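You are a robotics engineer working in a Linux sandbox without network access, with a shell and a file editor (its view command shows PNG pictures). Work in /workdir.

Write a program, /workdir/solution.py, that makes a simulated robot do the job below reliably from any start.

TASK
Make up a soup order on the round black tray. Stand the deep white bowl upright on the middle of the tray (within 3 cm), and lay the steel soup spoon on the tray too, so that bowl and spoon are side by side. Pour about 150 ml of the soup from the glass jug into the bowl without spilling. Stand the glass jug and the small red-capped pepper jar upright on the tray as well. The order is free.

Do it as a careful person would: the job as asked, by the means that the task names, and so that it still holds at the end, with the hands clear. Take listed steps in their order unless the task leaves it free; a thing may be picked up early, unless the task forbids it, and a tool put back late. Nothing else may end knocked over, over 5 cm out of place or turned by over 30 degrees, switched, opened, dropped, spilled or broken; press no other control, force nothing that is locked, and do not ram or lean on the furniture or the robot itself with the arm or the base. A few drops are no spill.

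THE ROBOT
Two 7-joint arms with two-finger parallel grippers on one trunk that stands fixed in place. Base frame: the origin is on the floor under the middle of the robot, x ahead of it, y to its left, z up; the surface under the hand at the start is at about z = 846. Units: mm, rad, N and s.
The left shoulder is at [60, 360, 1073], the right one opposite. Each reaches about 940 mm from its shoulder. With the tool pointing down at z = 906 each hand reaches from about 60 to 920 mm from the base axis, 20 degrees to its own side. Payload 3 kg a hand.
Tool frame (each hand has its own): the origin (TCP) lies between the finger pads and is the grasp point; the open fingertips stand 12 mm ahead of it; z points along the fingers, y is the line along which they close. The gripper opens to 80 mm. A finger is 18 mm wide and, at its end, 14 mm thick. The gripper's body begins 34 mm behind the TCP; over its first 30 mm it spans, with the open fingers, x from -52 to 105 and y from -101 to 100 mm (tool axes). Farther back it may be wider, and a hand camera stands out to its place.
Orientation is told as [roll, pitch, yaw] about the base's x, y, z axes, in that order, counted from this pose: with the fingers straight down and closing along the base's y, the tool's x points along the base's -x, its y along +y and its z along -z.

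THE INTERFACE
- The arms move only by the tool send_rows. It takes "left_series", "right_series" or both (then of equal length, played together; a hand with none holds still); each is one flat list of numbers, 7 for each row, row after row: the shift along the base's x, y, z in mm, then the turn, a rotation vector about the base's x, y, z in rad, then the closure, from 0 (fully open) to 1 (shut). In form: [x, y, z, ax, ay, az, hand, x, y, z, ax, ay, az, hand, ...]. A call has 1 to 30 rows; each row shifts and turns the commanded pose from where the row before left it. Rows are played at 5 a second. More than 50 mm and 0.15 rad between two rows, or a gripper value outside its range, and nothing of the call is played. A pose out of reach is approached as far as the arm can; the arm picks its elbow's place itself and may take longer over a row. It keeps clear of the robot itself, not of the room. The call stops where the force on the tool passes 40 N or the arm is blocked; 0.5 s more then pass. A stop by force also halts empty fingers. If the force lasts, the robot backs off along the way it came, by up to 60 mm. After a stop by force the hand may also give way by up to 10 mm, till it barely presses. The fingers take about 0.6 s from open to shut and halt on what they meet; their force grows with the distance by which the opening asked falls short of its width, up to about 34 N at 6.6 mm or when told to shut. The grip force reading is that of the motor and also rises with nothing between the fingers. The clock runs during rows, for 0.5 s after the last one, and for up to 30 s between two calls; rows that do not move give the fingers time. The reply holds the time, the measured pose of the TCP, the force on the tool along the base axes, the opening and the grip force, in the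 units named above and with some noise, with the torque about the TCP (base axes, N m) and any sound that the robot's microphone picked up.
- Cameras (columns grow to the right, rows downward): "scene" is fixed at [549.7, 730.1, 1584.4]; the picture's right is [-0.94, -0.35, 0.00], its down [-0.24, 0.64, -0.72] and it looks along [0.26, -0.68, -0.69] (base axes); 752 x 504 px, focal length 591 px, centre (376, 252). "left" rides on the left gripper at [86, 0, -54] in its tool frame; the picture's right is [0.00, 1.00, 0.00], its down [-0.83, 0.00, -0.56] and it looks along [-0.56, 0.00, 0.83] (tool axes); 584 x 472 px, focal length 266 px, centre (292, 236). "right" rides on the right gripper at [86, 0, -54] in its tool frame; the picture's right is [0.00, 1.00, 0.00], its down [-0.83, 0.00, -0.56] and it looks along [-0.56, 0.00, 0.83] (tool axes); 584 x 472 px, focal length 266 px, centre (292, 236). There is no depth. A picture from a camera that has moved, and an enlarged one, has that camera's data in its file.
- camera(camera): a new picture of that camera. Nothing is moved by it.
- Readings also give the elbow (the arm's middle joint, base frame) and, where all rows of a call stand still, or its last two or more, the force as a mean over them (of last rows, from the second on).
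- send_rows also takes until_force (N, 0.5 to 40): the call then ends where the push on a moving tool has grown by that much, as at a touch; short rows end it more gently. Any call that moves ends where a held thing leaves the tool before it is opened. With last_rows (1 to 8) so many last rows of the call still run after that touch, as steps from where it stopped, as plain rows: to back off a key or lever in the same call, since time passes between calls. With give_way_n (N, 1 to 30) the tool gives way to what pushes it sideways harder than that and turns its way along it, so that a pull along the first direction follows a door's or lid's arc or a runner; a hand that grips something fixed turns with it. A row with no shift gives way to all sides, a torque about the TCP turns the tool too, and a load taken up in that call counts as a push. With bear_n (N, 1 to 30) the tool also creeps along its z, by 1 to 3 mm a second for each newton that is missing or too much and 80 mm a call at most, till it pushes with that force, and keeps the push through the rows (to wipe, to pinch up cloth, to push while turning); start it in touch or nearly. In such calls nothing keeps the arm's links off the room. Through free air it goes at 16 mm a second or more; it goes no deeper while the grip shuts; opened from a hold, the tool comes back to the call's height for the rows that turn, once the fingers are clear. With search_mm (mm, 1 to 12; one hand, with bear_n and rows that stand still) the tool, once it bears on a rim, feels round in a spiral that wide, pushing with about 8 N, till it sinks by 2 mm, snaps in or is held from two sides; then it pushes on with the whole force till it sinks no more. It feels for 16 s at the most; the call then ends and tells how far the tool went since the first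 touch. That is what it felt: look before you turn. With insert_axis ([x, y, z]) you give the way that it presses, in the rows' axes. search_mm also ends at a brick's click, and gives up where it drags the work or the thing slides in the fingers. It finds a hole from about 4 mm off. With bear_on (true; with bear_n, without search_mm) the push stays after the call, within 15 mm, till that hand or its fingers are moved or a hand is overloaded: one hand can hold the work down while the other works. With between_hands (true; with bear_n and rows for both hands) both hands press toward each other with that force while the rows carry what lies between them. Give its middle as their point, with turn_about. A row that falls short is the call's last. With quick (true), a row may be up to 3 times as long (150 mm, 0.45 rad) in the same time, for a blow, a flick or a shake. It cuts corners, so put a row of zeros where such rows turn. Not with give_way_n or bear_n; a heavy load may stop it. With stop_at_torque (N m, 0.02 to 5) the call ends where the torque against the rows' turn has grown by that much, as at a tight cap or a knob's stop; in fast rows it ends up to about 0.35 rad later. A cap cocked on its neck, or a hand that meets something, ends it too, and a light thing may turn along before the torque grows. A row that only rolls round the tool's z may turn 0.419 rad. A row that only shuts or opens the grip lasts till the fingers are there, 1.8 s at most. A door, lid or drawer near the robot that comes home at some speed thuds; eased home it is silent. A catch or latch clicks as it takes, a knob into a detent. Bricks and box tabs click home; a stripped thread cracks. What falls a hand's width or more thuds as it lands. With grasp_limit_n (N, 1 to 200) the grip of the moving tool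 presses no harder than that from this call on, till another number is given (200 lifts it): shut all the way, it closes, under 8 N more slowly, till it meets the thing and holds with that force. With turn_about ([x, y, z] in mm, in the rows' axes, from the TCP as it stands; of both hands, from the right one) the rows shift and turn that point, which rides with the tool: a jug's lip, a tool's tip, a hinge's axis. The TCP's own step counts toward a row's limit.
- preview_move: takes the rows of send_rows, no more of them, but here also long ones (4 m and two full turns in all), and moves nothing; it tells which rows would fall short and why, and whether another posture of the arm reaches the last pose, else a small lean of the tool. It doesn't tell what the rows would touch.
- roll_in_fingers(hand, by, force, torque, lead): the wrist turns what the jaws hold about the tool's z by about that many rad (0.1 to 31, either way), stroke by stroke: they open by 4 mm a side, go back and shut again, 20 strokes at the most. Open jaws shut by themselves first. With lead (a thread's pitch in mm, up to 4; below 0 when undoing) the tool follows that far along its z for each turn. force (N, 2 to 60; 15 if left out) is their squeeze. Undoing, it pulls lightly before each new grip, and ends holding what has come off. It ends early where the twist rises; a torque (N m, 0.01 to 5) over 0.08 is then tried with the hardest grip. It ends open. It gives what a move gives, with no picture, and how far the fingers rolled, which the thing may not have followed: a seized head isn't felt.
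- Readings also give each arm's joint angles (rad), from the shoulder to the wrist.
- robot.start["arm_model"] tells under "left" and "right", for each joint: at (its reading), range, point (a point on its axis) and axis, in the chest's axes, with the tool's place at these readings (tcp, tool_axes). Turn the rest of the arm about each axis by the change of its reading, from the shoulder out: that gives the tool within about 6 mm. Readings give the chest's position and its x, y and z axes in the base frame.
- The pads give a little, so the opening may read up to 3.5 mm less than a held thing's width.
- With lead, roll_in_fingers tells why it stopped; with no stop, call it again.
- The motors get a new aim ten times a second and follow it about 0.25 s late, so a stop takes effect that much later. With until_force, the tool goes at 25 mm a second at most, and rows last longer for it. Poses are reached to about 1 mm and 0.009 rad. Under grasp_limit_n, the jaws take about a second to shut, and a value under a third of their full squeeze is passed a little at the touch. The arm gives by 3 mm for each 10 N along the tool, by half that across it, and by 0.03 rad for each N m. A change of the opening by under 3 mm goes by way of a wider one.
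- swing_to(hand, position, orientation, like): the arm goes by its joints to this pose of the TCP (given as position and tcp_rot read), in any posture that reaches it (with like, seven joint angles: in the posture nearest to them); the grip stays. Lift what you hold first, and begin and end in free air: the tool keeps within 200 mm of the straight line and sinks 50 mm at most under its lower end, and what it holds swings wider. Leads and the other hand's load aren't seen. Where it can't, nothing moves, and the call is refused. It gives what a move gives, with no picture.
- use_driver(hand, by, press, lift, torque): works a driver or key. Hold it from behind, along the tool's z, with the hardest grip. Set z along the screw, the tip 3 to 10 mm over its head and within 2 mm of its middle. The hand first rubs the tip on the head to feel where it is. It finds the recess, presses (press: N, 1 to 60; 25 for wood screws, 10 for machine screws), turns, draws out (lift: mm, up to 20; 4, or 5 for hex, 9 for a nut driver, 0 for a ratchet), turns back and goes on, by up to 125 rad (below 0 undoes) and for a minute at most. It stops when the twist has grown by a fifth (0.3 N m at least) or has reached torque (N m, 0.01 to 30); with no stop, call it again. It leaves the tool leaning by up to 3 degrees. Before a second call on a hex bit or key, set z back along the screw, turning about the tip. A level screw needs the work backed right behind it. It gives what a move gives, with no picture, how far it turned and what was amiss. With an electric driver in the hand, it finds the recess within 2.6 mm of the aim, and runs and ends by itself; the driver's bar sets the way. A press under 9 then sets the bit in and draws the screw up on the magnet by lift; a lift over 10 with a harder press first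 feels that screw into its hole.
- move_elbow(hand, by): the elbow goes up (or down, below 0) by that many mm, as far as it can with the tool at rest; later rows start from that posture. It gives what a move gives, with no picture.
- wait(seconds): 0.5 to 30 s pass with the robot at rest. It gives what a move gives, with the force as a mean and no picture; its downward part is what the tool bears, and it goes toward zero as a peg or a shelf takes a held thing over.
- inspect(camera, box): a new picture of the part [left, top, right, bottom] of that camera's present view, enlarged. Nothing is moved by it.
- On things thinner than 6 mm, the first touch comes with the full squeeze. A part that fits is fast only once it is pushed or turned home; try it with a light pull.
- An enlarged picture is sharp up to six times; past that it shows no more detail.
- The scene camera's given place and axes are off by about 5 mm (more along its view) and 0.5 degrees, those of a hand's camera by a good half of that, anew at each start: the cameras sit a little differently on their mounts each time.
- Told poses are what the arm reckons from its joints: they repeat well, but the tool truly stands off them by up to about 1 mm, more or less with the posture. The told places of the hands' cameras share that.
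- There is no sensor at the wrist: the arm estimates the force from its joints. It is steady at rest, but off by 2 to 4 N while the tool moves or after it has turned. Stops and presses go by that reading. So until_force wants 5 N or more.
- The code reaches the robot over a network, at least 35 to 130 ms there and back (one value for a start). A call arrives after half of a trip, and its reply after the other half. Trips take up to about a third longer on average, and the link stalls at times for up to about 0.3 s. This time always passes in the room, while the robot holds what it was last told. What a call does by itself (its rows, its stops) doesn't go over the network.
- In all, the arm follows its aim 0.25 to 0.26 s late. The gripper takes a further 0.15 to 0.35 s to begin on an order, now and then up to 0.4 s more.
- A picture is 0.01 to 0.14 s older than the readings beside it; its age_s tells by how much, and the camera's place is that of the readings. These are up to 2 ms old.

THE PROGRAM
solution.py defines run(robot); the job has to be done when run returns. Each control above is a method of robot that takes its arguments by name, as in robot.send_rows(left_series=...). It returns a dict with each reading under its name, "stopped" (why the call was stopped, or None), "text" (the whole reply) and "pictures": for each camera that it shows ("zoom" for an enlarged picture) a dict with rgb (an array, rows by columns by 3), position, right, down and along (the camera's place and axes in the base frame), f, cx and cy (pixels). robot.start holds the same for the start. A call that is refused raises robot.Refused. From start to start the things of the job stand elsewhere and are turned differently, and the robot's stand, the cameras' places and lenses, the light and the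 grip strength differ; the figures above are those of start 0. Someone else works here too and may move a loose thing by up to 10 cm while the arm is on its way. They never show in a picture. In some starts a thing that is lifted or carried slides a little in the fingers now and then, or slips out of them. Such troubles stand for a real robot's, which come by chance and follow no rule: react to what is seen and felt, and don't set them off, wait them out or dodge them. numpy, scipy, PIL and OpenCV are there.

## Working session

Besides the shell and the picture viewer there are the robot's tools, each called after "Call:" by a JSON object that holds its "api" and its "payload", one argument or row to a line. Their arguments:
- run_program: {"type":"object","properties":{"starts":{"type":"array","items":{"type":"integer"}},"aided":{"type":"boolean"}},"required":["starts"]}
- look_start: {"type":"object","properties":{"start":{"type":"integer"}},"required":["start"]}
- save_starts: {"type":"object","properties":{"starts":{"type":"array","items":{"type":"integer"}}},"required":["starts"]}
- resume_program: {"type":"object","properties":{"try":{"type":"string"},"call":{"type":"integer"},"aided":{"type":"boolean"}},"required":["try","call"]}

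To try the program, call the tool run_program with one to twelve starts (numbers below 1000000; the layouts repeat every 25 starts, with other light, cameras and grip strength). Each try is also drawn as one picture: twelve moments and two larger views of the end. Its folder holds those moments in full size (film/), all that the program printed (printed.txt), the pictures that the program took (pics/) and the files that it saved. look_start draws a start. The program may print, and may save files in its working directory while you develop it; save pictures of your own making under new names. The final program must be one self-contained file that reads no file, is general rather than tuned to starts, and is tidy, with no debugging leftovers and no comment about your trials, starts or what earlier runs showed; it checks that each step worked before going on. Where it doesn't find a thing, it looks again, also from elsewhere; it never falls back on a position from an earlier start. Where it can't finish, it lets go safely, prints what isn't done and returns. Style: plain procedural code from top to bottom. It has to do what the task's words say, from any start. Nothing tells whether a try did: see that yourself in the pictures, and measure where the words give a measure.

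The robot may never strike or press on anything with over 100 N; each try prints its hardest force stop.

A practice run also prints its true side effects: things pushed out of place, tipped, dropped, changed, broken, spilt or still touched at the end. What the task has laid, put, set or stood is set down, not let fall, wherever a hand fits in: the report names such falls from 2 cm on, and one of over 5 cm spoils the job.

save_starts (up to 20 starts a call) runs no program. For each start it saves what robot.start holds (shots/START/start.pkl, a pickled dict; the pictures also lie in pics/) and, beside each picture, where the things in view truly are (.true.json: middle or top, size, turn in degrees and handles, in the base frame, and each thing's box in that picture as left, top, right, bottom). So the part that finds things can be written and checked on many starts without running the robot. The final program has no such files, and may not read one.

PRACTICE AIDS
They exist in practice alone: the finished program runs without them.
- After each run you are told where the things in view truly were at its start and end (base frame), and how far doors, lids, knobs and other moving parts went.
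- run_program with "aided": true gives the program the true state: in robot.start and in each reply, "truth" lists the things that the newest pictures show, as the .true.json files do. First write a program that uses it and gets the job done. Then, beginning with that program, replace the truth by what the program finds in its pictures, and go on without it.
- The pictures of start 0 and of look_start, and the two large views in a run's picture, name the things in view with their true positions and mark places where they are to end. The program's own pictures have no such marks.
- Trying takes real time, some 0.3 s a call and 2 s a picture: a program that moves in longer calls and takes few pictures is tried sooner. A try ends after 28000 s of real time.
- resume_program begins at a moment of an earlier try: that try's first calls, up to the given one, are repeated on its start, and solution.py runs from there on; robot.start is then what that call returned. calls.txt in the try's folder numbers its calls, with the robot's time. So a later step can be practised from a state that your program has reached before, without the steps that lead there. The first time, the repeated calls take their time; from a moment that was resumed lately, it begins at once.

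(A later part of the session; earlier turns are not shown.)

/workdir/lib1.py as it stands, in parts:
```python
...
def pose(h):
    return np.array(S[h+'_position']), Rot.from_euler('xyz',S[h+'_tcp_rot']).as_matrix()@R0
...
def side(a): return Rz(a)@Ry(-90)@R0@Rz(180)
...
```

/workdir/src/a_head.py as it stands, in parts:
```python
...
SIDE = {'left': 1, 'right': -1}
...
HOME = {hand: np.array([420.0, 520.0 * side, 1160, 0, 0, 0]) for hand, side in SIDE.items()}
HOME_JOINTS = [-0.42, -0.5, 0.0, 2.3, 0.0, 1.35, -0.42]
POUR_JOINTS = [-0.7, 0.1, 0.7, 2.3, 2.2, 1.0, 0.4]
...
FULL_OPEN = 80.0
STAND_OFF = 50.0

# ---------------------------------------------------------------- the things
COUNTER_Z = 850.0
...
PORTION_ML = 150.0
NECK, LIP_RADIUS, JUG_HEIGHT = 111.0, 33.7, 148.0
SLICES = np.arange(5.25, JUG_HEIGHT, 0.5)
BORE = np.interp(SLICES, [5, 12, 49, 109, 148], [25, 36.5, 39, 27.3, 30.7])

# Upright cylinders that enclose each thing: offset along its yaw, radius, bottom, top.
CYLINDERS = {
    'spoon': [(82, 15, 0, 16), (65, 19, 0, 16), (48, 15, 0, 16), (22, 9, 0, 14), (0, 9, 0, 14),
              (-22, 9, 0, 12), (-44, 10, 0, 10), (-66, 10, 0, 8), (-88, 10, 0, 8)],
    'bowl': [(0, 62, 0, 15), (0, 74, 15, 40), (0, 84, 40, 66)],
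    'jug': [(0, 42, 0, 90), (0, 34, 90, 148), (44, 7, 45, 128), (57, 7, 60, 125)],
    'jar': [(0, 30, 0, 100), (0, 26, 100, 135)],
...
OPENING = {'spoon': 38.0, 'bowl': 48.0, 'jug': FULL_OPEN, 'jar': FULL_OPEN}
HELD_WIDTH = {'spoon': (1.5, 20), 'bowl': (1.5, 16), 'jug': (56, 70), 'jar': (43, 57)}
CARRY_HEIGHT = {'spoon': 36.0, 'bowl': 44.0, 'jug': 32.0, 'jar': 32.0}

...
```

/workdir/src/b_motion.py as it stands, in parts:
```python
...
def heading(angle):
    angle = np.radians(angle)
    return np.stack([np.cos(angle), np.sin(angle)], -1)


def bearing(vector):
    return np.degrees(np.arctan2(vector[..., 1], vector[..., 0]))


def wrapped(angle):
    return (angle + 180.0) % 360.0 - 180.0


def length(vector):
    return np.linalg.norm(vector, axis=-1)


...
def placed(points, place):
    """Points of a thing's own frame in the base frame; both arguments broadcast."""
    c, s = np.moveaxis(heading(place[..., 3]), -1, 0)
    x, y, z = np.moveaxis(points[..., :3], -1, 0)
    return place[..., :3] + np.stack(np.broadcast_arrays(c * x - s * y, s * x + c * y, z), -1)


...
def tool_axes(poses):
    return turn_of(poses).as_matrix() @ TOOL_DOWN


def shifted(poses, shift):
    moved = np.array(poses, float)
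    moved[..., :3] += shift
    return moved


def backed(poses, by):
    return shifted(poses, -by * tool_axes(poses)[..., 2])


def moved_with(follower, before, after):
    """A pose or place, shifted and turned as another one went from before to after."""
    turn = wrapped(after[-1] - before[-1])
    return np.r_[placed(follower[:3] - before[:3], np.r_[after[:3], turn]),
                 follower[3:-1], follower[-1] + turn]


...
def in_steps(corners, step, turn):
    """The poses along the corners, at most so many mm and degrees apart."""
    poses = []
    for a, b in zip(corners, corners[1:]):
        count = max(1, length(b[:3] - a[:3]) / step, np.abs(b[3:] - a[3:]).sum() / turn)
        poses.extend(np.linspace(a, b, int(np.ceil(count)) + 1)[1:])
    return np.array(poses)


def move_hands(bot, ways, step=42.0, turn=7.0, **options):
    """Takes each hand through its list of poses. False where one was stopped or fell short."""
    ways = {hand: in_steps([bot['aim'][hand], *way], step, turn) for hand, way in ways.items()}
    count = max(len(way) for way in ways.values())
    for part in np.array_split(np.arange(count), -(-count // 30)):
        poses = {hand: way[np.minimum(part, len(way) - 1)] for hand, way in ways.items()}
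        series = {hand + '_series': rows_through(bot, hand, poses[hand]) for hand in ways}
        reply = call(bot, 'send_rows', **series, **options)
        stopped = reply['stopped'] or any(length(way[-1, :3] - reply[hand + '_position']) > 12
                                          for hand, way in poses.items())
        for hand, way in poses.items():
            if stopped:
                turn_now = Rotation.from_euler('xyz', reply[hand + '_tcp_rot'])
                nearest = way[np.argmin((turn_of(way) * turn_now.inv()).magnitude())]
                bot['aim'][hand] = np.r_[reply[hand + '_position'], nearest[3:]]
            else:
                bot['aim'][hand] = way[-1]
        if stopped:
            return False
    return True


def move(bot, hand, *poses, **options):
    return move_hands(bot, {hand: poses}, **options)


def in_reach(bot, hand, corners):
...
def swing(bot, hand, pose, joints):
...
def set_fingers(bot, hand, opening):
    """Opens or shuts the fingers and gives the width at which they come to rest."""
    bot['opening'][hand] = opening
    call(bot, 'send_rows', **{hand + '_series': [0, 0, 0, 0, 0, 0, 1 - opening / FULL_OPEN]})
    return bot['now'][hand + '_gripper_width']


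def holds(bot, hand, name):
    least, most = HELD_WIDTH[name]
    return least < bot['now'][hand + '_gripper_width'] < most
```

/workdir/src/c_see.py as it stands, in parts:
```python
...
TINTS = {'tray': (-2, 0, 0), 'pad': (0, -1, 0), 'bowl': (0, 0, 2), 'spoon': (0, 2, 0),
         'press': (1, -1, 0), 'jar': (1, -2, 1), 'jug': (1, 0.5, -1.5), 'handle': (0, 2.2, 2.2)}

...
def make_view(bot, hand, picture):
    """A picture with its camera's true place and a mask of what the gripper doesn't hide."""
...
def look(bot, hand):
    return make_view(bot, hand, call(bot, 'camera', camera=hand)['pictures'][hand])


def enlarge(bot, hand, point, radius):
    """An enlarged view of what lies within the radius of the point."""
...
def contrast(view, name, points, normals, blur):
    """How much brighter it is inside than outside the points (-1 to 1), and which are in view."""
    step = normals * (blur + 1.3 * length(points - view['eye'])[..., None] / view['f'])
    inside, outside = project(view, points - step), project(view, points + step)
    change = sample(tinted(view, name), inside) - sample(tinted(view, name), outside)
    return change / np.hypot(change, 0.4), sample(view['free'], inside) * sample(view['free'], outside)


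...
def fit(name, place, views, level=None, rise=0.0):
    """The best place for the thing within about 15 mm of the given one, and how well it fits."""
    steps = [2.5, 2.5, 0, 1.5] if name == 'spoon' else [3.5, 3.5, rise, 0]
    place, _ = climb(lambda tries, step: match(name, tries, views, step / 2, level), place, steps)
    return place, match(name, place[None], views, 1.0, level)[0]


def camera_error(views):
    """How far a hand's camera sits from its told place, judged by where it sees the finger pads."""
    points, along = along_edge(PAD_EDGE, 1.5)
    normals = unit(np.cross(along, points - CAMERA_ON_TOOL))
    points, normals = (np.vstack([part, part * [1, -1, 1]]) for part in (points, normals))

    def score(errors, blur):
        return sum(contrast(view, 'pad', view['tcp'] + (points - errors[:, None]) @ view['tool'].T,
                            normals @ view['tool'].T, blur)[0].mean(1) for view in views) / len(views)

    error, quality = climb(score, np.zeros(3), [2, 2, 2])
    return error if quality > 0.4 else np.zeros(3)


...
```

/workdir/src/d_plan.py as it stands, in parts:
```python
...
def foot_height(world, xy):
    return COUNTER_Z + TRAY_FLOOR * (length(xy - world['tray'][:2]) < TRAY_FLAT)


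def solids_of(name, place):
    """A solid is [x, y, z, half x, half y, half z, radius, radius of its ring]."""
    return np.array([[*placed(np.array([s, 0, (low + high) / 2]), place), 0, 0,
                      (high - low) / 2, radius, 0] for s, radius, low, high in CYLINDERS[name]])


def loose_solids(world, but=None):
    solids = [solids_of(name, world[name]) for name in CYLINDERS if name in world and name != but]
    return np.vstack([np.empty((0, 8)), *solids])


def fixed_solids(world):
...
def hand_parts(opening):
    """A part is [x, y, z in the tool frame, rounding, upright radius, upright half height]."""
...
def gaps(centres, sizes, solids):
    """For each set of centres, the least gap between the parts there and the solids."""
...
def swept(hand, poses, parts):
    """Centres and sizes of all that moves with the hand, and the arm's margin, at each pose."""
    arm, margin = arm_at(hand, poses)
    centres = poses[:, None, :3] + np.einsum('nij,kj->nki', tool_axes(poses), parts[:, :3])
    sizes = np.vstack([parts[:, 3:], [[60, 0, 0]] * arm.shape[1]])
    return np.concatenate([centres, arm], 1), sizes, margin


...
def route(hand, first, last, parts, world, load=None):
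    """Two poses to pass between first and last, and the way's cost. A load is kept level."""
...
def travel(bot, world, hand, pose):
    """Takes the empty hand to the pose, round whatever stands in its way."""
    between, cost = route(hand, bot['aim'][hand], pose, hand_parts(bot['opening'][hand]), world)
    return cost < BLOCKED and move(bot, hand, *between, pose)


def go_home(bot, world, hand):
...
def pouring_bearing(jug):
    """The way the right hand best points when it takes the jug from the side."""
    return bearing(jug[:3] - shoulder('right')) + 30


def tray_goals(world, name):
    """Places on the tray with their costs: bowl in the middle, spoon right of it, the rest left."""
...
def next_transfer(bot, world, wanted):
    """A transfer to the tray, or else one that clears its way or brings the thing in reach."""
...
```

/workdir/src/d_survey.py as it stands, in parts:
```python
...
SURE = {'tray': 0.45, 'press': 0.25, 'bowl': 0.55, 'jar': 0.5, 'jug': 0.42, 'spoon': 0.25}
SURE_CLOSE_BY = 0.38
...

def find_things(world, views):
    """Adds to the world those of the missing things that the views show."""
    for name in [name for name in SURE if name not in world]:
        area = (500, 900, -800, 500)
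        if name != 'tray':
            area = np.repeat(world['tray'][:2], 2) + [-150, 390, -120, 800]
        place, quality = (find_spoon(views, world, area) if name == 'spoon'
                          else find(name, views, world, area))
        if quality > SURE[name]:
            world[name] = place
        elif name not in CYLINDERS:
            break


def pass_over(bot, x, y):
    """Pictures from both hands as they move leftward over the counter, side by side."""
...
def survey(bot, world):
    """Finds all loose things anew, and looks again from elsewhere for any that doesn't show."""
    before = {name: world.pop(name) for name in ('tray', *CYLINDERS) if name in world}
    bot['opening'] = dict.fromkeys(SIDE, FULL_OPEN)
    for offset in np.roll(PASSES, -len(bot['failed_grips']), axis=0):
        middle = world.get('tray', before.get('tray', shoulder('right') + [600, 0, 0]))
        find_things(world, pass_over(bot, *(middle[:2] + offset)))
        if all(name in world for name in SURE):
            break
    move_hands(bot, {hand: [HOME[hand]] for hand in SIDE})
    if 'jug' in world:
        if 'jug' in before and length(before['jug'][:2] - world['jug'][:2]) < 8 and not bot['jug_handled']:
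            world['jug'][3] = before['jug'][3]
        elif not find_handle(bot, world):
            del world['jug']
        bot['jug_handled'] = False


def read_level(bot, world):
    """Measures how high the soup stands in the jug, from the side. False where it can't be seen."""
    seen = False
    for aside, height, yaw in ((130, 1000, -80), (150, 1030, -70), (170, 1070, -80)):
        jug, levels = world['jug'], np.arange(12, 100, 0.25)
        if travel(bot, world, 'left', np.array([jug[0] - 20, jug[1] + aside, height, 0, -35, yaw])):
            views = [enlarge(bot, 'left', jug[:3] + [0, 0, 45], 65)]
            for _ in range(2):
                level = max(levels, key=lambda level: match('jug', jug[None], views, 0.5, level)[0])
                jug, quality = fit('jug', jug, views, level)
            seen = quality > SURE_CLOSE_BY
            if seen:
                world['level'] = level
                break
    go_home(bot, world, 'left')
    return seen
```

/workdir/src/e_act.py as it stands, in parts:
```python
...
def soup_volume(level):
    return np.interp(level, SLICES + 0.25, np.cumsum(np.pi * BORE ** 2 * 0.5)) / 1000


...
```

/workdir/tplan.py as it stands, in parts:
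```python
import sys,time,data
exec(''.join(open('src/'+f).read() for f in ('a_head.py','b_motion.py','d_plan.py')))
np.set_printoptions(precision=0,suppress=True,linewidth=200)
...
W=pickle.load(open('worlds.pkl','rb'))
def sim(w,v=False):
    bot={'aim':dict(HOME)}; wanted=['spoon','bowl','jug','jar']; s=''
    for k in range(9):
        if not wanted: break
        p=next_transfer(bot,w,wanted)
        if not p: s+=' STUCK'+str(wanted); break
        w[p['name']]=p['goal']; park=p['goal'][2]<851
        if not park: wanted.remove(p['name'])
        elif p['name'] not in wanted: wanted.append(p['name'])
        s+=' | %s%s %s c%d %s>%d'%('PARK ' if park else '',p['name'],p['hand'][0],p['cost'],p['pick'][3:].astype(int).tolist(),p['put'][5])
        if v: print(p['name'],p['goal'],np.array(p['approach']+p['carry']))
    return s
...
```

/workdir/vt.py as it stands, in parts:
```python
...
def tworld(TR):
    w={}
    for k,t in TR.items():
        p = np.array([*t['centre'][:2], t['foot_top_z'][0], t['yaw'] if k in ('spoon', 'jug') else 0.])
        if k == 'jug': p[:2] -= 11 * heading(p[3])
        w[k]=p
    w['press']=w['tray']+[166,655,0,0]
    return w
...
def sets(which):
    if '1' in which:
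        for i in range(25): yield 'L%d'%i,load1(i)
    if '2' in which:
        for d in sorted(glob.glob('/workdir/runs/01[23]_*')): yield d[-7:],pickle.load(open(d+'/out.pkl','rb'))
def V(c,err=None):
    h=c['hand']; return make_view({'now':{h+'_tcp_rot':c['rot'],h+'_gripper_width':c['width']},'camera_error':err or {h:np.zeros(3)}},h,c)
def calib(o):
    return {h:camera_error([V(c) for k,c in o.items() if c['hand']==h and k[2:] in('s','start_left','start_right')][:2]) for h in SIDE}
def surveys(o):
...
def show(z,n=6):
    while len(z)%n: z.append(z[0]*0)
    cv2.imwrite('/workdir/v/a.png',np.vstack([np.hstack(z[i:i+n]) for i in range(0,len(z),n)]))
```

View /workdir/v/a.png

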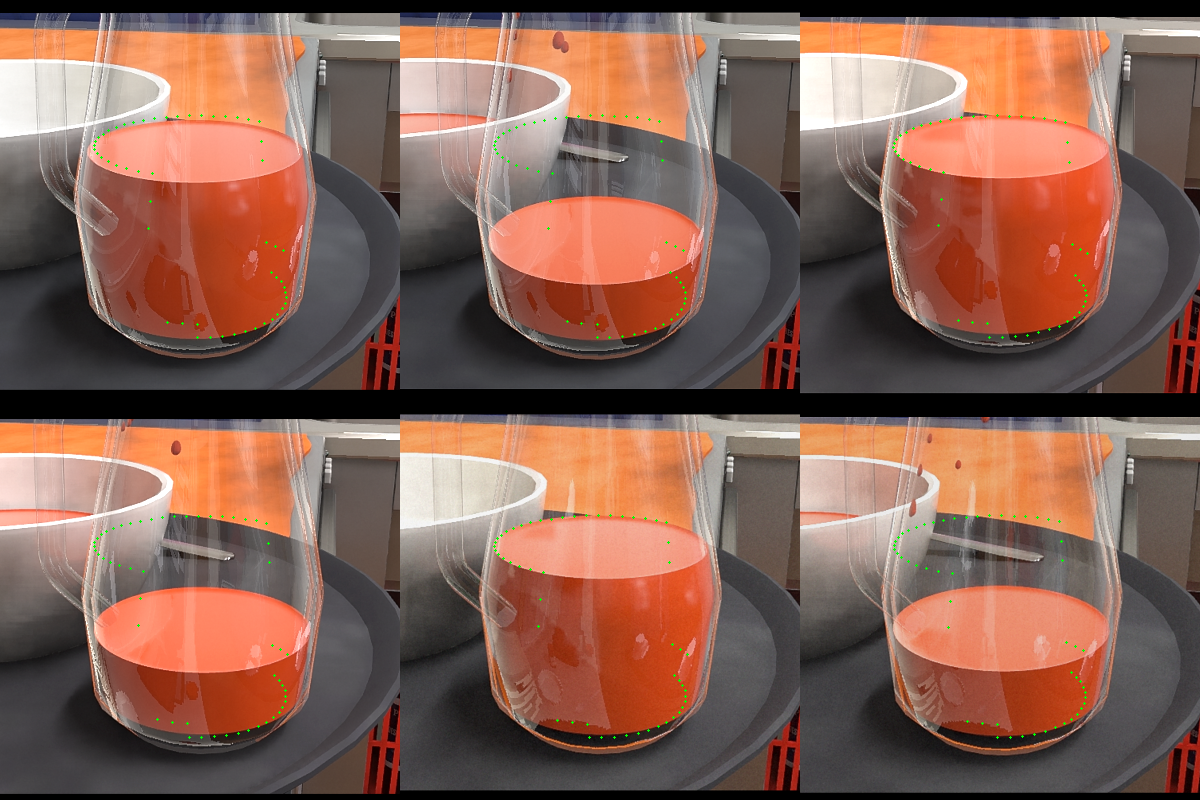

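```bash
cd /workdir && cat >> src/c_see.py <<'E'


def surface_level(jug, view):
    """The height at which the soup's bright surface meets its darker side, and how clearly."""
    levels = np.arange(12, 100, 0.25)[:, None, None]
    out = np.c_[heading(bearing(view['eye'] - jug[:3]) + np.arange(-60, 61, 3)), np.zeros(41)]
    points = jug[:3] + np.interp(levels, SLICES, BORE) * out + levels * [0, 0, 1]
    scores = np.prod(contrast(view, 'surface', points, np.array([0, 0, -1.0]), 0.8), 0).mean(1)
    scores = ndimage.gaussian_filter1d(scores, 2)
    return levels.flat[np.argmax(scores)], scores.max()
E
python - <<'E'
s=open('/workdir/src/c_see.py').read()
s=s.replace("'handle': (0, 2.2, 2.2)}","'handle': (0, 2.2, 2.2),\n         'surface': (0, 1, 1)}")
open('/workdir/src/c_see.py','w').write(s)
E
cat > t11.py <<'E'
from vt import *
for nm,o in sets('2'):
    e=calib(o); r=[]; l=66
    for k,c in o.items():
        if 'levelz' in k:
          for d,l0 in (([5,5,0,0],l+12),([-5,-6,0,0],l-12)):
            v=V(c,e); t=tworld(c['truth'])['jug']; p=t+d; l=l0
            for it in range(3):
                l,ql=surface_level(p,v); p,q=fit('jug',p,[v],l)
            r+=[l,soup_volume(l),q*100,ql*100,(p-t)[1]]
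          r+=[surface_level(t,v)[0]]
          l=34
    if r: print(nm,np.array(r),round(r[1]-r[12]))
E
python t11.py
```

```text
start50 [ 64.8 256.2  59.5  91.2   2.4  64.8 256.2  60.6  91.3   2.2  64.   32.8 111.3  82.1  95.5   2.2  24.   72.4  49.1  83.8   2.   31.2] 145
start51 [ 65.  257.2  56.2  90.5   0.6  65.2 258.3  59.6  92.    1.3  64.8  35.2 122.6  88.9  87.1   1.5  35.5 123.7  89.1  86.7   1.7  34.2] 135
start52 [ 64.5 255.2  45.1  91.   -4.8  64.5 255.2  45.1  90.5  -3.9  64.8  31.2 104.5  46.7  89.2 -10.9  26.   81.2  48.   74.1  -0.8  34.8] 151
start55 [ 65.2 258.3  59.4  92.    1.   65.  257.2  57.6  91.9   0.7  64.8  35.  121.5  90.2  87.6   0.1  35.  121.5  90.2  87.6   0.1  35. ] 137
start56 [ 64.8 256.2  51.3  92.1  -3.2  59.  232.2  50.2  91.6  -0.6  65.2  34.5 119.2  81.2  95.8  -1.8  23.5  70.2  30.   89.6 -35.4  35.5] 137
start58 [ 64.8 256.2  44.2  91.9  -3.1  65.  257.2  51.2  91.9  -0.6  64.8  33.2 113.5  80.1  94.8  -0.4  27.   85.6  47.4  92.1  -0.6  33.5] 143
start60 [ 64.8 256.2  36.1  91.7  -6.6  65.2 258.3  44.6  91.2  -2.5  65.5  34.2 118.   78.4  93.   -1.7  34.  116.9  79.6  93.4  -2.3  35.2] 138
start62 [ 64.5 255.2  40.4  91.   -5.7  65.  257.2  44.3  92.2  -2.   65.2  35.2 122.6  77.3  90.   -0.6  34.8 120.3  76.7  90.8  -0.9  35. ] 133
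start64 [ 65.2 258.3  45.6  92.2  -1.3  65.  257.2  42.7  92.3  -2.   65.2  36.2 127.2  84.4  91.1   0.3  36.2 127.2  84.5  91.    0.1  36.2] 131
start65 [ 64.8 256.2  45.2  92.3  -4.6  61.  240.7  46.   87.2  -1.6  65.8  35.  121.5  76.4  95.5  -2.   25.2  77.9  45.6  74.7  -2.2  35.8] 135
start68 [ 64.8 256.2  46.3  86.   -3.2  65.2 258.3  52.7  88.5  -0.2  64.8  35.  121.5  80.3  95.    0.4  26.2  82.3  48.1  77.3   0.3  34.5] 135
start69 [ 64.8 256.2  60.5  91.8   0.8  60.  236.5  47.1  87.6   1.7  64.2  33.5 114.6  80.8  95.1   0.8  23.5  70.2  48.3  78.6   0.8  33. ] 142
start72 [ 63.8 252.2  36.6  86.1  -8.3  64.8 256.2  49.8  87.5  -3.9  65.   34.2 118.   80.8  88.1  -2.5  31.  103.4  45.5  86.3 -14.2  35.2] 134
start74 [ 64.8 256.2  38.9  90.4  -6.7  65.5 259.3  48.5  91.8  -2.7  65.5  32.2 109.   70.   94.7  -3.4  32.5 110.1  76.7  94.8  -2.5  33.5] 147
```

```bash
cd /workdir && sed -i 's/np.arange(-60, 61, 3)), np.zeros(41)\]/np.arange(-40, 41, 2)), np.zeros(41)]/; s/np.array(\[0, 0, -1.0\]), 0.8), 0)/np.array([0, 0, -1.0]), 1.2), 0)/; s/gaussian_filter1d(scores, 2)/gaussian_filter1d(scores, 3)/' src/c_see.py && cat > t11.py <<'E'
from vt import *
for nm,o in sets('2'):
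    e=calib(o); r=[]; l=66; S=[]
    for k,c in o.items():
        if k[2:]=='s': S.append(c)
        if 'levelz' in k:
            v=V(c,e); t=tworld(c['truth'])['jug']; vs=[V(s,e) for s in S[-4:]]
            p,q=fit('jug',t,vs,l); lv,ql=surface_level(p,v); p2,q2=fit('jug',t,vs,96-l)
            r+=[lv,soup_volume(lv),ql*100,surface_level(t,v)[0],q2*100,*(p2-t)[:2],surface_level(p2,v)[0],100*surface_level(t+[6,0,0,0],v)[1]]
            l=30
    if r: print(nm,np.array(r),round(r[1]-r[10]))
E
python t11.py
```

```text
start50 [ 63.5 251.1  91.1  64.   53.2   0.4   1.4  64.5  82.5  30.2 100.   95.2  31.5  47.5  -0.9  -2.1  30.5  67.4] 151
start51 [ 65.  257.2  90.2  64.8  55.9  -3.    1.6  65.5  78.9  34.5 119.2  83.4  34.5  50.1  -2.8  -0.2  34.5  74.8] 138
start52 [ 64.8 256.2  92.2  64.8  52.6  -2.6   1.2  65.2  72.2  34.2 118.   94.5  34.8  50.7  -2.5  -2.3  33.5  56.5] 138
start55 [ 65.2 258.3  91.8  64.8  69.2  -0.4   1.2  65.2  72.7  35.5 123.7  92.6  34.8  67.8  -0.4   0.2  35.   41.8] 135
start56 [ 66.  261.3  89.6  65.2  55.1  -0.9   2.6  66.2  69.9  36.  126.   93.4  35.5  50.    1.    2.1  36.5  54.8] 135
start58 [ 64.8 256.2  86.3  65.   53.2  -4.   -0.9  65.   81.7  32.5 110.1  79.7  33.5  50.5   0.4  -7.   29.8  66.1] 146
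start60 [ 65.2 258.3  90.7  65.5  61.5  -1.2  -1.8  65.   77.1  34.  116.9  90.9  35.2  58.   -2.5  -0.5  35.   59.6] 141
start62 [ 65.5 259.3  91.9  65.2  53.6  -1.8   1.4  65.8  77.6  35.  121.5  95.7  35.   51.    1.8  -0.9  34.5  70. ] 138
start64 [ 65.8 260.3  92.   65.2  67.   -0.4   0.   65.2  71.4  35.8 124.9  93.5  36.2  62.7  -2.3  -0.9  35.8  52.5] 135
start65 [ 65.5 259.3  90.8  65.8  51.2  -1.4  -0.9  65.5  68.3  35.2 122.6  94.9  35.8  51.7   1.   -2.3  34.5  50.7] 137
start68 [ 65.  257.2  87.1  65.   58.2   1.2   1.8  65.5  77.9  34.8 120.3  89.9  34.5  56.1  -5.2  -0.3  34.5  69.3] 137
start69 [ 64.2 254.2  90.5  64.2  52.5  -0.9  -0.3  64.   68.5  32.5 110.1  94.3  33.   46.6  -2.6  -1.8  32.2  54.7] 144
start72 [ 64.  253.2  88.8  65.   46.1  -0.5  -3.   64.   73.4  32.2 109.   94.6  35.   49.4   2.3  -6.1  31.5  54.9] 144
start74 [ 65.2 258.3  92.7  65.5  53.7  -1.4   0.9  66.   76.7  33.  112.4  94.9  33.5  51.2  -2.1  -1.4  33.   72.1] 146
```

```bash
cd /workdir && cp src/e_act.py src/old_e_act.txt && cat > src/e_act.py <<'E'


# ---------------------------------------------------------------- moving things

def line_up(bot, world, hand, name, grasp, stand_off):
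    """Corrects the grasp by what the hand sees close by; None where the thing is no longer there."""
    planned = world[name]
    for corrected in range(4):
        seen, quality = fit(name, world[name], [look(bot, hand)], world['level'])
        if quality < SURE_CLOSE_BY or length(seen[:2] - planned[:2]) > 14:
            break
        in_line = corrected and length(seen[:2] - world[name][:2]) < 3
        grasp, world[name] = moved_with(grasp, world[name], seen), seen
        if in_line:
            return grasp
        move(bot, hand, backed(grasp, stand_off - 8), step=5.0)
    print(f'The {name} is not where it was.')
    return None


def take(bot, hand, name, grasp, stand_off):
    """Goes in along the fingers and grips. Where nothing is held then, it backs out again."""
    if move(bot, hand, backed(grasp, stand_off - 12), grasp, step=5.0, until_force=9):
        set_fingers(bot, hand, 0.0)
        if holds(bot, hand, name):
            return True
        set_fingers(bot, hand, OPENING[name])
    print(f'The grip on the {name} failed.')
    move(bot, hand, backed(grasp, stand_off), step=12.0)
    return False


def set_down(bot, hand, height):
    """Lowers the load until it bears, which should be with the TCP at about that height."""
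    below = bot['aim'][hand].copy()
    below[2] = height - 12
    move(bot, hand, below, step=2.4, until_force=6.5)


def let_go(bot, hand, name, stand_off):
    set_fingers(bot, hand, OPENING[name])
    move(bot, hand, backed(bot['aim'][hand], stand_off), step=10.0)


def place_in_hand(bot, world, hand, name, grasp):
    """Where the thing that was taken with that grasp now is, if it has followed the hand."""
    return moved_with(world[name], grasp, bot['aim'][hand])


def transfer(bot, world, plan):
    """Carries out a planned transfer, and tells whether the thing arrived in the hand."""
    name, hand = plan['name'], plan['hand']
    bot['opening'][hand] = OPENING[name]
    if not move(bot, hand, *plan['approach']):
        return False
    pick = line_up(bot, world, hand, name, plan['pick'], STAND_OFF)
    if pick is None or not take(bot, hand, name, pick, STAND_OFF):
        return False
    arrived = (move(bot, hand, shifted(pick, [0, 0, 3]), plan['carry'][0], step=8.0)
               and holds(bot, hand, name)
               and move(bot, hand, *plan['carry'][1:], step=20.0, turn=6.0)
               and holds(bot, hand, name))
    if arrived and name == 'bowl':
        # Pinched by its rim, the bowl may have swung aside.
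        seen, quality = fit(name, place_in_hand(bot, world, hand, name, pick), [look(bot, hand)], rise=2)
        if quality > SURE_CLOSE_BY:
            move(bot, hand, shifted(bot['aim'][hand], (plan['goal'] - seen)[:3] * [1, 1, 0]), step=8.0)
    if not arrived:
        print(f'The {name} did not arrive.')
        if holds(bot, hand, name):
            between, _ = route(hand, bot['aim'][hand], plan['carry'][0], plan['parts'], world, name)
            move(bot, hand, *between, plan['carry'][0], step=20.0, turn=6.0)
    if holds(bot, hand, name):
        set_down(bot, hand, (plan['put'] if arrived else pick)[2])
    world[name] = place_in_hand(bot, world, hand, name, pick)
    world[name][2] = foot_height(world, world[name][:2])
    let_go(bot, hand, name, STAND_OFF)
    return arrived


# ---------------------------------------------------------------- pouring

def soup_volume(level):
    return np.interp(level, SLICES + 0.25, VOLUMES)


def tilt_that_keeps(volume):
    """The tilt at which so many ml stay in the jug; the soup stands a little over the lip."""
    tilts = np.arange(89.5, 30, -0.5)[:, None]
    chord = np.clip((BORE[-1] - (JUG_HEIGHT - SLICES) / np.tan(np.radians(tilts))) / BORE, -1, 1)
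    kept = np.sum(BORE ** 2 * (np.arccos(chord) - chord * np.sqrt(1 - chord ** 2)), 1) * 0.5 / 1000
    return np.interp(volume, kept, tilts[:, 0]) + 2.5


def side_grasp(jug, towards):
    return np.r_[jug[:2] - 3 * heading(towards), jug[2] + NECK, 90, 90, towards - 90]


def over_bowl(bowl, grasp, tilt):
    """The side grasp, rolled by tilt, with the jug's lip just short of the bowl's middle."""
    lip = heading(tilt) @ [LIP_RADIUS, JUG_HEIGHT - NECK]
    return np.r_[bowl[:2] - (20 + lip) * heading(grasp[5]) - 2 * heading(grasp[5] + 90),
                 bowl[2] + POUR_HEIGHT, grasp[3:] + [0, tilt, 0]]


def pouring_way(world, grasp, tilt):
    raised = shifted(grasp, [0, 0, POUR_HEIGHT - NECK])
    return [raised, *(over_bowl(world['bowl'], grasp, t) for t in (20, 40, tilt))]


def pouring_grasps(world, tilt):
    """The side grasps that leave room to bring the jug over the bowl and tip it, the best first."""
    jug, found = world['jug'], []
    solids = np.vstack([fixed_solids(world), loose_solids(world, 'jug')])
    for off in range(-12, 25, 6):
        towards = pouring_bearing(jug) + off
        grasp = side_grasp(jug, towards)
        centres = (placed(JUG_BALLS, jug) - grasp[:3]) @ tool_axes(grasp)
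        parts = np.vstack([hand_parts(FULL_OPEN), np.c_[centres, JUG_BALLS[:, 3:] * [1, 0, 0]]])
        way = in_steps([grasp, *pouring_way(world, grasp, tilt)], 15.0, 8.0)
        room = gaps(*swept('right', way, parts)[:2], solids).min()
        askew = abs(wrapped(jug[3] - towards))
        if room > 0 and askew < 40:
            found.append((grasp, abs(off) + askew ** 2 / 20 + 4 * max(0, 12 - room)))
    return [grasp for grasp, _ in sorted(found, key=lambda option: option[1])]


def tip_and_return(bot, world, grasp, tilt):
    """Tips the held jug over the bowl and stands it back. True where it reached the tilt."""
    way = pouring_way(world, grasp, tilt_that_keeps(soup_volume(world['level'])) - 6)
    tipped = (move(bot, 'right', *way, step=12.0, turn=3.0) and holds(bot, 'right', 'jug')
              and move(bot, 'right', over_bowl(world['bowl'], grasp, tilt), turn=0.35))
    if tipped:
        call(bot, 'wait', seconds=4)
    if holds(bot, 'right', 'jug'):
        back = [pose for pose in way[::-1] if pose[4] <= bot['aim']['right'][4]]
        move(bot, 'right', *back, shifted(grasp, [0, 0, 25]), step=12.0, turn=3.0)
    if holds(bot, 'right', 'jug'):
        set_down(bot, 'right', grasp[2])
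    let_go(bot, 'right', 'jug', SIDE_STAND_OFF)
    return tipped


def pour(bot, world, tilt):
    """Takes the jug by its neck from the side and pours. True where it reached the tilt."""
    tipped = False
    for grasp in pouring_grasps(world, tilt)[:3]:
        ready = backed(grasp, SIDE_STAND_OFF)
        high = shifted(ready, [0, 0, 150])
        if (swing(bot, 'right', high, POUR_JOINTS)
                and in_reach(bot, 'right', [ready, grasp, *pouring_way(world, grasp, tilt)])):
            if move(bot, 'right', ready, step=25.0):
                grasp = line_up(bot, world, 'right', 'jug', grasp, SIDE_STAND_OFF)
                tipped = (grasp is not None and take(bot, 'right', 'jug', grasp, SIDE_STAND_OFF)
                          and tip_and_return(bot, world, grasp, tilt))
            move(bot, 'right', high, step=25.0)
            break
    swing(bot, 'right', HOME['right'], HOME_JOINTS)
    return tipped


# ---------------------------------------------------------------- the job

def misplaced(world):
    """The things that are seen but not yet where they belong on the tray."""
    wanted = []
    for name in [name for name in CYLINDERS if name in world]:
        here = solids_of(name, world[name])[:, :2]
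        off = min(length(here - solids_of(name, goal)[:, :2]).max() for goal, _ in tray_goals(world, name))
        if off > LEEWAY[name]:
            wanted.append(name)
    return wanted


def make_up_order(bot, world):
    """Takes one step after another, each chosen and checked by a new survey."""
    full, tipped, extra_tilt = None, False, 0.0
    survey(bot, world)
    for _ in range(MOST_STEPS):
        wanted = misplaced(world)
        plan = next_transfer(bot, world, wanted)
        if plan:
            arrived = transfer(bot, world, plan)
            bot['failed_grips'] = [] if arrived else bot['failed_grips'] + [plan['pick']]
            go_home(bot, world, plan['hand'])
            del world[plan['name']]
        else:
            if any(name in wanted or name not in world for name in ('bowl', 'jug')):
                break
            if not read_level(bot, world):
                break
            left = soup_volume(world['level'])
            full = full or left
            world['poured'] = full - left
            if world['poured'] > PORTION_ML - 14:
                break
            tilt = tilt_that_keeps(full - PORTION_ML)
            if tipped:
                extra_tilt += min(0.7 * (tilt - tilt_that_keeps(left)), 1.5)
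            tipped = pour(bot, world, tilt + extra_tilt)
            if tipped:
                world['level'] = np.interp(full - PORTION_ML, VOLUMES, SLICES)
        survey(bot, world)


def run(robot):
    start = robot.start
    bot = {'robot': robot, 'now': dict(start), 'failed_grips': [], 'clearing_for': None,
           'opening': dict.fromkeys(SIDE, FULL_OPEN), 'camera_error': dict.fromkeys(SIDE, np.zeros(3)),
           'aim': {hand: np.r_[start[hand + '_position'], np.degrees(start[hand + '_tcp_rot'])]
                   for hand in SIDE}}
    for hand in SIDE:
        bot['camera_error'][hand] = camera_error(make_view(bot, hand, start['pictures'][hand]))
    world = {'level': 0.44 * JUG_HEIGHT, 'poured': 0.0}
    find_things(world, [make_view(bot, hand, start['pictures'][hand]) for hand in SIDE], ['tray'])
    try:
        make_up_order(bot, world)
    except robot.Refused as refusal:
        print('The robot refused a move:', refusal)
        for hand in [hand for hand in SIDE if bot['opening'][hand] == 0]:
            set_down(bot, hand, COUNTER_Z + 20)
            let_go(bot, hand, 'jug', STAND_OFF)

    undone = [f'the {name} was not found' for name in SURE if name not in world]
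    undone += [f'the {name} is not in its place on the tray' for name in misplaced(world)]
    if abs(world['poured'] - PORTION_ML) > 25:
        undone.append('the portion is not right')
    print(f"Poured: {world['poured']:.0f} ml.")
    print('Not done: ' + '; '.join(undone) + '.' if undone else 'The order is made up.')
E
python - <<'E'
s=open('src/a_head.py').read()
s=s.replace("STAND_OFF = 50.0\n","STAND_OFF, SIDE_STAND_OFF = 50.0, 70.0\nMOST_STEPS = 16\n")
s=s.replace("NECK, LIP_RADIUS, JUG_HEIGHT = 111.0, 33.7, 148.0\n","NECK, LIP_RADIUS, JUG_HEIGHT, POUR_HEIGHT = 111.0, 33.7, 148.0, 181.0\n")
s=s.replace("""27.3, 30.7])
""","""27.3, 30.7])
VOLUMES = np.cumsum(np.pi * BORE ** 2 * 0.5) / 1000

# Balls that make up the jug when it is tipped: x, y, z in its own frame, and radius.
JUG_BALLS = np.array([(0, 0, 28, 41), (0, 0, 52, 42), (0, 0, 85, 36), (0, 0, 125, 35),
                      (52, 0, 64, 12), (53, 0, 88, 12), (52, 0, 112, 12)], float)
""")
s=s.replace("CARRY_HEIGHT = ","LEEWAY = {'spoon': 20.0, 'bowl': 13.0, 'jug': 18.0, 'jar': 13.0}\nCARRY_HEIGHT = ")
open('src/a_head.py','w').write(s)

s=open('src/b_motion.py').read()
s=s.replace('''    poses = []
    for a, b in zip(corners, corners[1:]):''','''    poses = [corners[0]]
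    for a, b in zip(corners, corners[1:]):''')
s=s.replace("reply[hand + '_position']) > 12","reply[hand + '_position']) > 7.5")
open('src/b_motion.py','w').write(s)

s=open('src/c_see.py').read()
s=s.replace("def camera_error(views):","def camera_error(view):")
s=s.replace('''        return sum(contrast(view, 'pad', view['tcp'] + (points - errors[:, None]) @ view['tool'].T,
                            normals @ view['tool'].T, blur)[0].mean(1) for view in views) / len(views)
''','''        seen = view['tcp'] + (points - errors[:, None]) @ view['tool'].T
        return contrast(view, 'pad', seen, normals @ view['tool'].T, blur)[0].mean(1)
''')
open('src/c_see.py','w').write(s)

s=open('src/d_survey.py').read()
s=s.replace('''def find_things(world, views):
    """Adds to the world those of the missing things that the views show."""
    for name in [name for name in SURE if name not in world]:''','''def find_things(world, views, names):
    """Adds to the world those of the named things that it lacks and the views show."""
    for name in [name for name in names if name not in world]:''')
s=s.replace("pass_over(bot, *(middle[:2] + offset)))","pass_over(bot, *(middle[:2] + offset)), SURE)")
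s=s.replace("-len(bot['failed_grips']), axis=0)","-(len(bot['failed_grips']) // 2), axis=0)")
s=s.replace(" < 8 and not bot['jug_handled']:"," < 8:").replace("        bot['jug_handled'] = False\n","")
i=s.index("def read_level")
s=s[:i]+'''def read_level(bot, world):
    """Measures how high the soup stands in the jug, from the side. False where it can't be seen."""
    jug, quality = world['jug'], 0.0
    for aside, height in ((130, 1000), (150, 1040), (170, 1080)):
        if travel(bot, world, 'left', np.array([jug[0] - 20, jug[1] + aside, height, 0, -35, -80])):
            level, quality = surface_level(jug, enlarge(bot, 'left', jug[:3] + [0, 0, 50], 65))
            if quality > SURE_CLOSE_BY:
                world['level'] = level
                break
    go_home(bot, world, 'left')
    return quality > SURE_CLOSE_BY
'''
open('src/d_survey.py','w').write(s)

s=open('vt.py').read()
s=s.replace("camera_error([V(c) for k,c in o.items() if c['hand']==h and k[2:] in('s','start_left','start_right')][:2])","camera_error([V(c) for k,c in o.items() if c['hand']==h and k[2:] in('s','start_left','start_right')][0])")
open('vt.py','w').write(s)
E
cat > src/dev_log.py <<'E'


# ---- dev
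import pickle, time
np.set_printoptions(precision=1, suppress=True, linewidth=200)
NAMES = {'round serving tray': 'tray', 'deep bowl': 'bowl', 'soup spoon': 'spoon', 'small glass jug': 'jug', 'spice jar': 'jar'}
TR = {}; OUT = {}; LOG = open('log.txt', 'w')
def log(*a): print(*a, file=LOG, flush=True)
def tplace(k):
    t = TR[k]; p = np.array([*t['centre'][:2], t['foot_top_z'][0], t['yaw'] if k in ('spoon', 'jug') else 0.])
    if k == 'jug': p[:2] -= 11 * heading(p[3])
    return p
def err(k, p):
    if k not in TR: return ''
    d = p - tplace(k); d[3] = wrapped(d[3]); return f'err{d}'
def feed(r):
    s = ''
    for t in r.get('truth') or []:
        k = NAMES.get(t['name'])
        if k:
            if k in TR and (length(np.subtract(t['centre'], TR[k]['centre'])) > 1.5 or abs(t['tilt'] - TR[k]['tilt']) > 1): s += f" {k}{t['centre']} y{t['yaw']} t{t['tilt']} f{t['foot_top_z'][0]}"
            TR[k] = t
    return s
_call = call
def call(bot, control, **a):
    r = _call(bot, control, **a); n = bot['now']
    hs = [h for h in SIDE if h + '_series' in a or a.get('hand') == h]
    log(n['t'], control, *[f"{h[0]} {n[h+'_position']} aim{bot['aim'][h][3:]} w{n[h+'_gripper_width']} F{n[h+'_force']} M{n[h+'_moment']} q{np.round(n[h+'_joint angles'],1)}" for h in hs], (r['stopped'] or '')[:110], [l for l in r['text'].split('\n') if 'sound' in l or 'heard' in l], feed(r))
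    return r
def wrap(fn, show):
    inner = globals()[fn]
    def outer(*a, **k):
        r = inner(*a, **k); s = show(r, *a, **k)
        if s: log('#', fn, s)
        return r
    globals()[fn] = outer
import sys
wrap('find', lambda r, name, *a: f'{name} {r[0]} q{r[1]:.2f} {err(name, r[0])}')
wrap('find_spoon', lambda r, *a: f'{r[0]} q{r[1]:.2f} {err("spoon", r[0])}')
wrap('fit', lambda r, name, place, *a, **k: sys._getframe(2).f_code.co_name in ('line_up', 'transfer', 'find_handle') and f'{sys._getframe(2).f_code.co_name} {name} {r[0]} d{r[0] - place} q{r[1]:.2f} {err(name, r[0])}')
wrap('find_handle', lambda r, bot, w: f'{r} {w["jug"]} {err("jug", w["jug"])}')
wrap('surface_level', lambda r, *a: f'{r[0]} {soup_volume(r[0]):.0f}ml q{r[1]:.2f}')
wrap('next_transfer', lambda r, bot, w, wanted: f'{wanted} ' + (f"{r['name']} {r['hand']} c{r['cost']:.0f} {r['pick']} {r['goal']}" if r else 'None'))
wrap('travel', lambda r, bot, w, h, p: not r and f'FAILED {h} {p}')
wrap('in_reach', lambda r, bot, h, c: not r and f'FAILED {h} {np.array(c).astype(int).tolist()}')
wrap('swing', lambda r, bot, h, p, j: not r and f'FAILED {h} {p}')
wrap('pour', lambda r, bot, w, t: f'{r} tilt {t:.1f}')
wrap('camera_error', lambda r, v: f'{r}')
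E
cat > build.sh <<'E'
cd /workdir; cat src/a_head.py src/b_motion.py src/c_see.py src/d_plan.py src/d_survey.py src/e_act.py > solution.py
[ "$1" = dev ] && cat src/dev_log.py >> solution.py
python -c "import ast;ast.parse(open('/workdir/solution.py').read())"; wc -l solution.py
E
sh build.sh dev
python - <<'E'
import sys
sys.argv=['x']
s=open('/workdir/tplan.py').read()
s=s.replace("'d_plan.py')","'d_plan.py','e_act.py')").replace("bot={'aim':dict(HOME)}","bot={'aim':dict(HOME),'failed_grips':[],'clearing_for':None}")
s=s.replace("    return s\n","""    if not wanted:
        G=pouring_grasps(w,83); s+=' POUR '+str([int(round(g[5]+90-pouring_bearing(w['jug']))) for g in G])
        J=w['jug']; s+=' LV %d'%route('left',HOME['left'],np.array([J[0]-20,J[1]+130,1000,0,-35,-80]),hand_parts(80),w)[1]
    return s
""")
open('/workdir/tplan.py','w').write(s)
E
python tplan.py 0 1 2 3 17 18 19 21 22 | cut -c1-260
```

```text
1114 solution.py
0 3s  | spoon r c15 [0, 0, 40]>0 | bowl l c5 [-20, 0, 15]>15 | jug l c23 [0, 0, 68]>-121 | jar l c32 [0, -50, -15]>-90 POUR [] LV 9
1 5s  | jug l c14 [0, 0, -100]>49 | spoon r c29 [-8, 0, 89]>180 | bowl r c21 [20, 0, -45]>-30 | jar l c11 [0, -20, -15]>-30 POUR [] LV 10
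2 3s  | spoon r c31 [0, 28, 107]>0 | bowl r c9 [20, 0, -45]>-45 | jug l c32 [0, 15, -35]>63 | jar r c7 [0, -20, -30]>-30 POUR [] LV 11
3 2s  | spoon r c11 [0, 0, -4]>0 | bowl l c6 [20, 0, -90]>-90 | jug l c21 [0, 0, -87]>53 | jar l c10 [0, 20, -150]>-150 POUR [] LV 9
17 2s  | spoon r c23 [0, -15, 29]>180 | bowl l c8 [-20, 0, 60]>45 | jug l c24 [0, -15, -89]>-112 | jar l c14 [0, -35, -15]>-75 POUR [] LV 10
18 2s  | spoon l c22 [0, 0, -45]>-15 | bowl l c5 [-20, 0, 15]>15 | jug l c23 [0, 0, -98]>66 | jar l c15 [0, -35, 0]>-75 POUR [] LV 7
19 3s  | spoon r c9 [0, 0, -15]>0 | bowl l c6 [-20, 0, 45]>45 | jug l c22 [0, 0, -61]>-107 | jar l c41 [0, -62, 45]>-90 POUR [] LV 10
21 2s  | spoon r c11 [0, 0, -8]>0 | bowl r c5 [-20, 0, 15]>15 | jug r c22 [0, 0, 52]>180 | jar r c32 [0, 62, 195]>105 POUR [] LV 14
22 2s  | spoon r c9 [0, 0, 3]>0 | bowl r c7 [20, 0, -30]>-30 | jug r c19 [0, 0, 97]>20 | jar r c29 [0, 62, 195]>105 POUR [] LV 14
```

```bash
cd /workdir && cat > t13.py <<'E'
from tplan import *
for i in (0,21,18):
  w=W[i]
  for n in CYLINDERS: w[n]=tray_goals(w,n)[0][0]
  jug=w['jug']
  for off in (-12,0,12,24):
    grasp = side_grasp(jug, pouring_bearing(jug)+off)
    centres = (placed(JUG_BALLS, jug) - grasp[:3]) @ tool_axes(grasp)
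    parts = np.vstack([hand_parts(FULL_OPEN), np.c_[centres, JUG_BALLS[:, 3:] * [1, 0, 0]]])
    way = in_steps([grasp, *pouring_way(w, grasp, 83)], 15.0, 8.0)
    c,s,_=swept('right',way,parts); nh=len(hand_parts(80)); r=[]
    for nm,sol in [('fix',fixed_solids(w))]+[(n,solids_of(n,w[n])) for n in ('bowl','jar','spoon')]:
        r.append((nm,[int(gaps(c[:,a],s[a],sol).min()) for a in (slice(0,nh),slice(nh,nh+7),slice(nh+7,None))]))
    g=np.array([gaps(c[:,[k]],s[[k]],solids_of('bowl',w['bowl'])) for k in range(nh)]); k,j=np.unravel_index(g.argmin(),g.shape)
    print(i,off,r,parts[k],way[j])
E
python t13.py
```

```text
0 -12 [('fix', [46, 12, 68]), ('bowl', [11, -2, 116]), ('jar', [73, 20, 234]), ('spoon', [95, 142, 129])] [  0.  90. -46.  14.   0.   0.] [ 632. -121. 1039.   90.  173.  -43.]
0 0 [('fix', [49, 12, 57]), ('bowl', [11, -2, 111]), ('jar', [84, 36, 248]), ('spoon', [87, 141, 98])] [  0.  90. -46.  14.   0.   0.] [ 625. -131. 1039.   90.  173.  -31.]
0 12 [('fix', [54, 12, 48]), ('bowl', [11, -2, 87]), ('jar', [77, 50, 237]), ('spoon', [80, 127, 70])] [  0.  90. -46.  14.   0.   0.] [ 620. -143. 1039.   90.  173.  -19.]
0 24 [('fix', [59, 12, 44]), ('bowl', [11, -2, 61]), ('jar', [70, 59, 221]), ('spoon', [67, 112, 50])] [-36.   9. -52.  22.   0.   0.] [561. -90. 969.  90.  90.  -7.]
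21 -12 [('fix', [46, 12, 104]), ('bowl', [11, -4, 116]), ('jar', [54, -5, 207]), ('spoon', [129, 142, 189])] [  0.  90. -46.  14.   0.   0.] [ 617. -451. 1039.   90.  173.  -82.]
21 0 [('fix', [46, 12, 94]), ('bowl', [11, -3, 116]), ('jar', [65, 7, 225]), ('spoon', [119, 142, 167])] [  0.  90. -46.  14.   0.   0.] [ 605. -455. 1039.   90.  173.  -70.]
21 12 [('fix', [46, 12, 83]), ('bowl', [11, -2, 116]), ('jar', [76, 24, 239]), ('spoon', [105, 142, 148])] [  0.  90. -46.  14.   0.   0.] [ 594. -461. 1039.   90.  173.  -58.]
21 24 [('fix', [46, 12, 70]), ('bowl', [11, -2, 116]), ('jar', [87, 40, 250]), ('spoon', [96, 142, 133])] [  0.  90. -46.  14.   0.   0.] [ 584. -469. 1039.   90.  173.  -46.]
18 -12 [('fix', [48, 12, 60]), ('bowl', [11, -2, 116]), ('jar', [80, 34, 244]), ('spoon', [90, 142, 108])] [  0.  90. -46.  14.   0.   0.] [ 627.  -27. 1039.   90.  173.  -35.]
18 0 [('fix', [52, 12, 50]), ('bowl', [11, -2, 95]), ('jar', [80, 49, 242]), ('spoon', [82, 132, 79])] [  0.  90. -46.  14.   0.   0.] [ 621.  -39. 1039.   90.  173.  -23.]
18 12 [('fix', [57, 12, 44]), ('bowl', [11, -2, 69]), ('jar', [72, 60, 227]), ('spoon', [70, 117, 56])] [  0.  90. -46.  14.   0.   0.] [ 618.  -51. 1039.   90.  173.  -11.]
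18 24 [('fix', [64, 12, 44]), ('bowl', [2, -3, 43]), ('jar', [66, 67, 208]), ('spoon', [62, 102, 44])] [-36.   9. -72.  22.   0.   0.] [561.  10. 969.  90.  90.   1.]
```

```bash
cd /workdir && python - <<'E'
s=open('src/e_act.py').read()
s=s.replace('''    raised = shifted(grasp, [0, 0, POUR_HEIGHT - NECK])
    return [raised, *(over_bowl(world['bowl'], grasp, t) for t in (20, 40, tilt))]''','''    """From the grasp to that tilt; the jug is held higher while its foot passes the bowl's rim."""
    return [shifted(grasp, [0, 0, POUR_HEIGHT - NECK + 10]),
            *(shifted(over_bowl(world['bowl'], grasp, t), [0, 0, higher])
              for t, higher in ((20, 14), (40, 8), (tilt, 0)))]''')
open('src/e_act.py','w').write(s)
E
python t13.py | cut -c1-130; python tplan.py 0 21 | cut -c1-260; sh build.sh dev
```

```text
0 -12 [('fix', [46, 12, 68]), ('bowl', [11, 10, 116]), ('jar', [73, 25, 235]), ('spoon', [95, 142, 129])] [  0.  90. -46.  14.   0
0 0 [('fix', [49, 12, 57]), ('bowl', [11, 10, 111]), ('jar', [84, 38, 248]), ('spoon', [88, 142, 98])] [  0.  90. -46.  14.   0.  
0 12 [('fix', [54, 12, 48]), ('bowl', [11, 10, 87]), ('jar', [77, 52, 237]), ('spoon', [80, 135, 70])] [  0.  90. -46.  14.   0.  
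0 24 [('fix', [59, 12, 44]), ('bowl', [11, 10, 61]), ('jar', [70, 62, 221]), ('spoon', [67, 121, 50])] [-36.   9. -52.  22.   0.  
21 -12 [('fix', [46, 12, 104]), ('bowl', [11, 8, 116]), ('jar', [54, 7, 208]), ('spoon', [129, 142, 189])] [  0.  90. -46.  14.   
21 0 [('fix', [46, 12, 94]), ('bowl', [11, 9, 116]), ('jar', [65, 12, 225]), ('spoon', [119, 142, 167])] [  0.  90. -46.  14.   0.
21 12 [('fix', [46, 12, 83]), ('bowl', [11, 9, 116]), ('jar', [76, 26, 239]), ('spoon', [105, 142, 148])] [  0.  90. -46.  14.   0
21 24 [('fix', [46, 12, 70]), ('bowl', [11, 10, 116]), ('jar', [87, 41, 250]), ('spoon', [96, 142, 133])] [  0.  90. -46.  14.   0
18 -12 [('fix', [48, 12, 60]), ('bowl', [11, 10, 116]), ('jar', [80, 38, 244]), ('spoon', [91, 142, 108])] [  0.  90. -46.  14.   
18 0 [('fix', [52, 12, 50]), ('bowl', [11, 10, 95]), ('jar', [80, 51, 242]), ('spoon', [82, 140, 79])] [  0.  90. -46.  14.   0.  
18 12 [('fix', [57, 12, 44]), ('bowl', [11, 10, 69]), ('jar', [72, 63, 227]), ('spoon', [70, 125, 56])] [  0.  90. -46.  14.   0. 
18 24 [('fix', [64, 12, 44]), ('bowl', [2, 9, 43]), ('jar', [66, 70, 208]), ('spoon', [62, 111, 44])] [-36.   9. -72.  22.   0.   
0 2s  | spoon r c15 [0, 0, 40]>0 | bowl l c5 [-20, 0, 15]>15 | jug l c23 [0, 0, 68]>-121 | jar l c32 [0, -50, -15]>-90 POUR [0, -6, 6, -12, 12, 18, 24] LV 9
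21 2s  | spoon r c11 [0, 0, -8]>0 | bowl r c5 [-20, 0, 15]>15 | jug r c22 [0, 0, 52]>180 | jar r c32 [0, 62, 195]>105 POUR [0, 6, -6, 12, -12, 18, 24] LV 14
1116 solution.py
```

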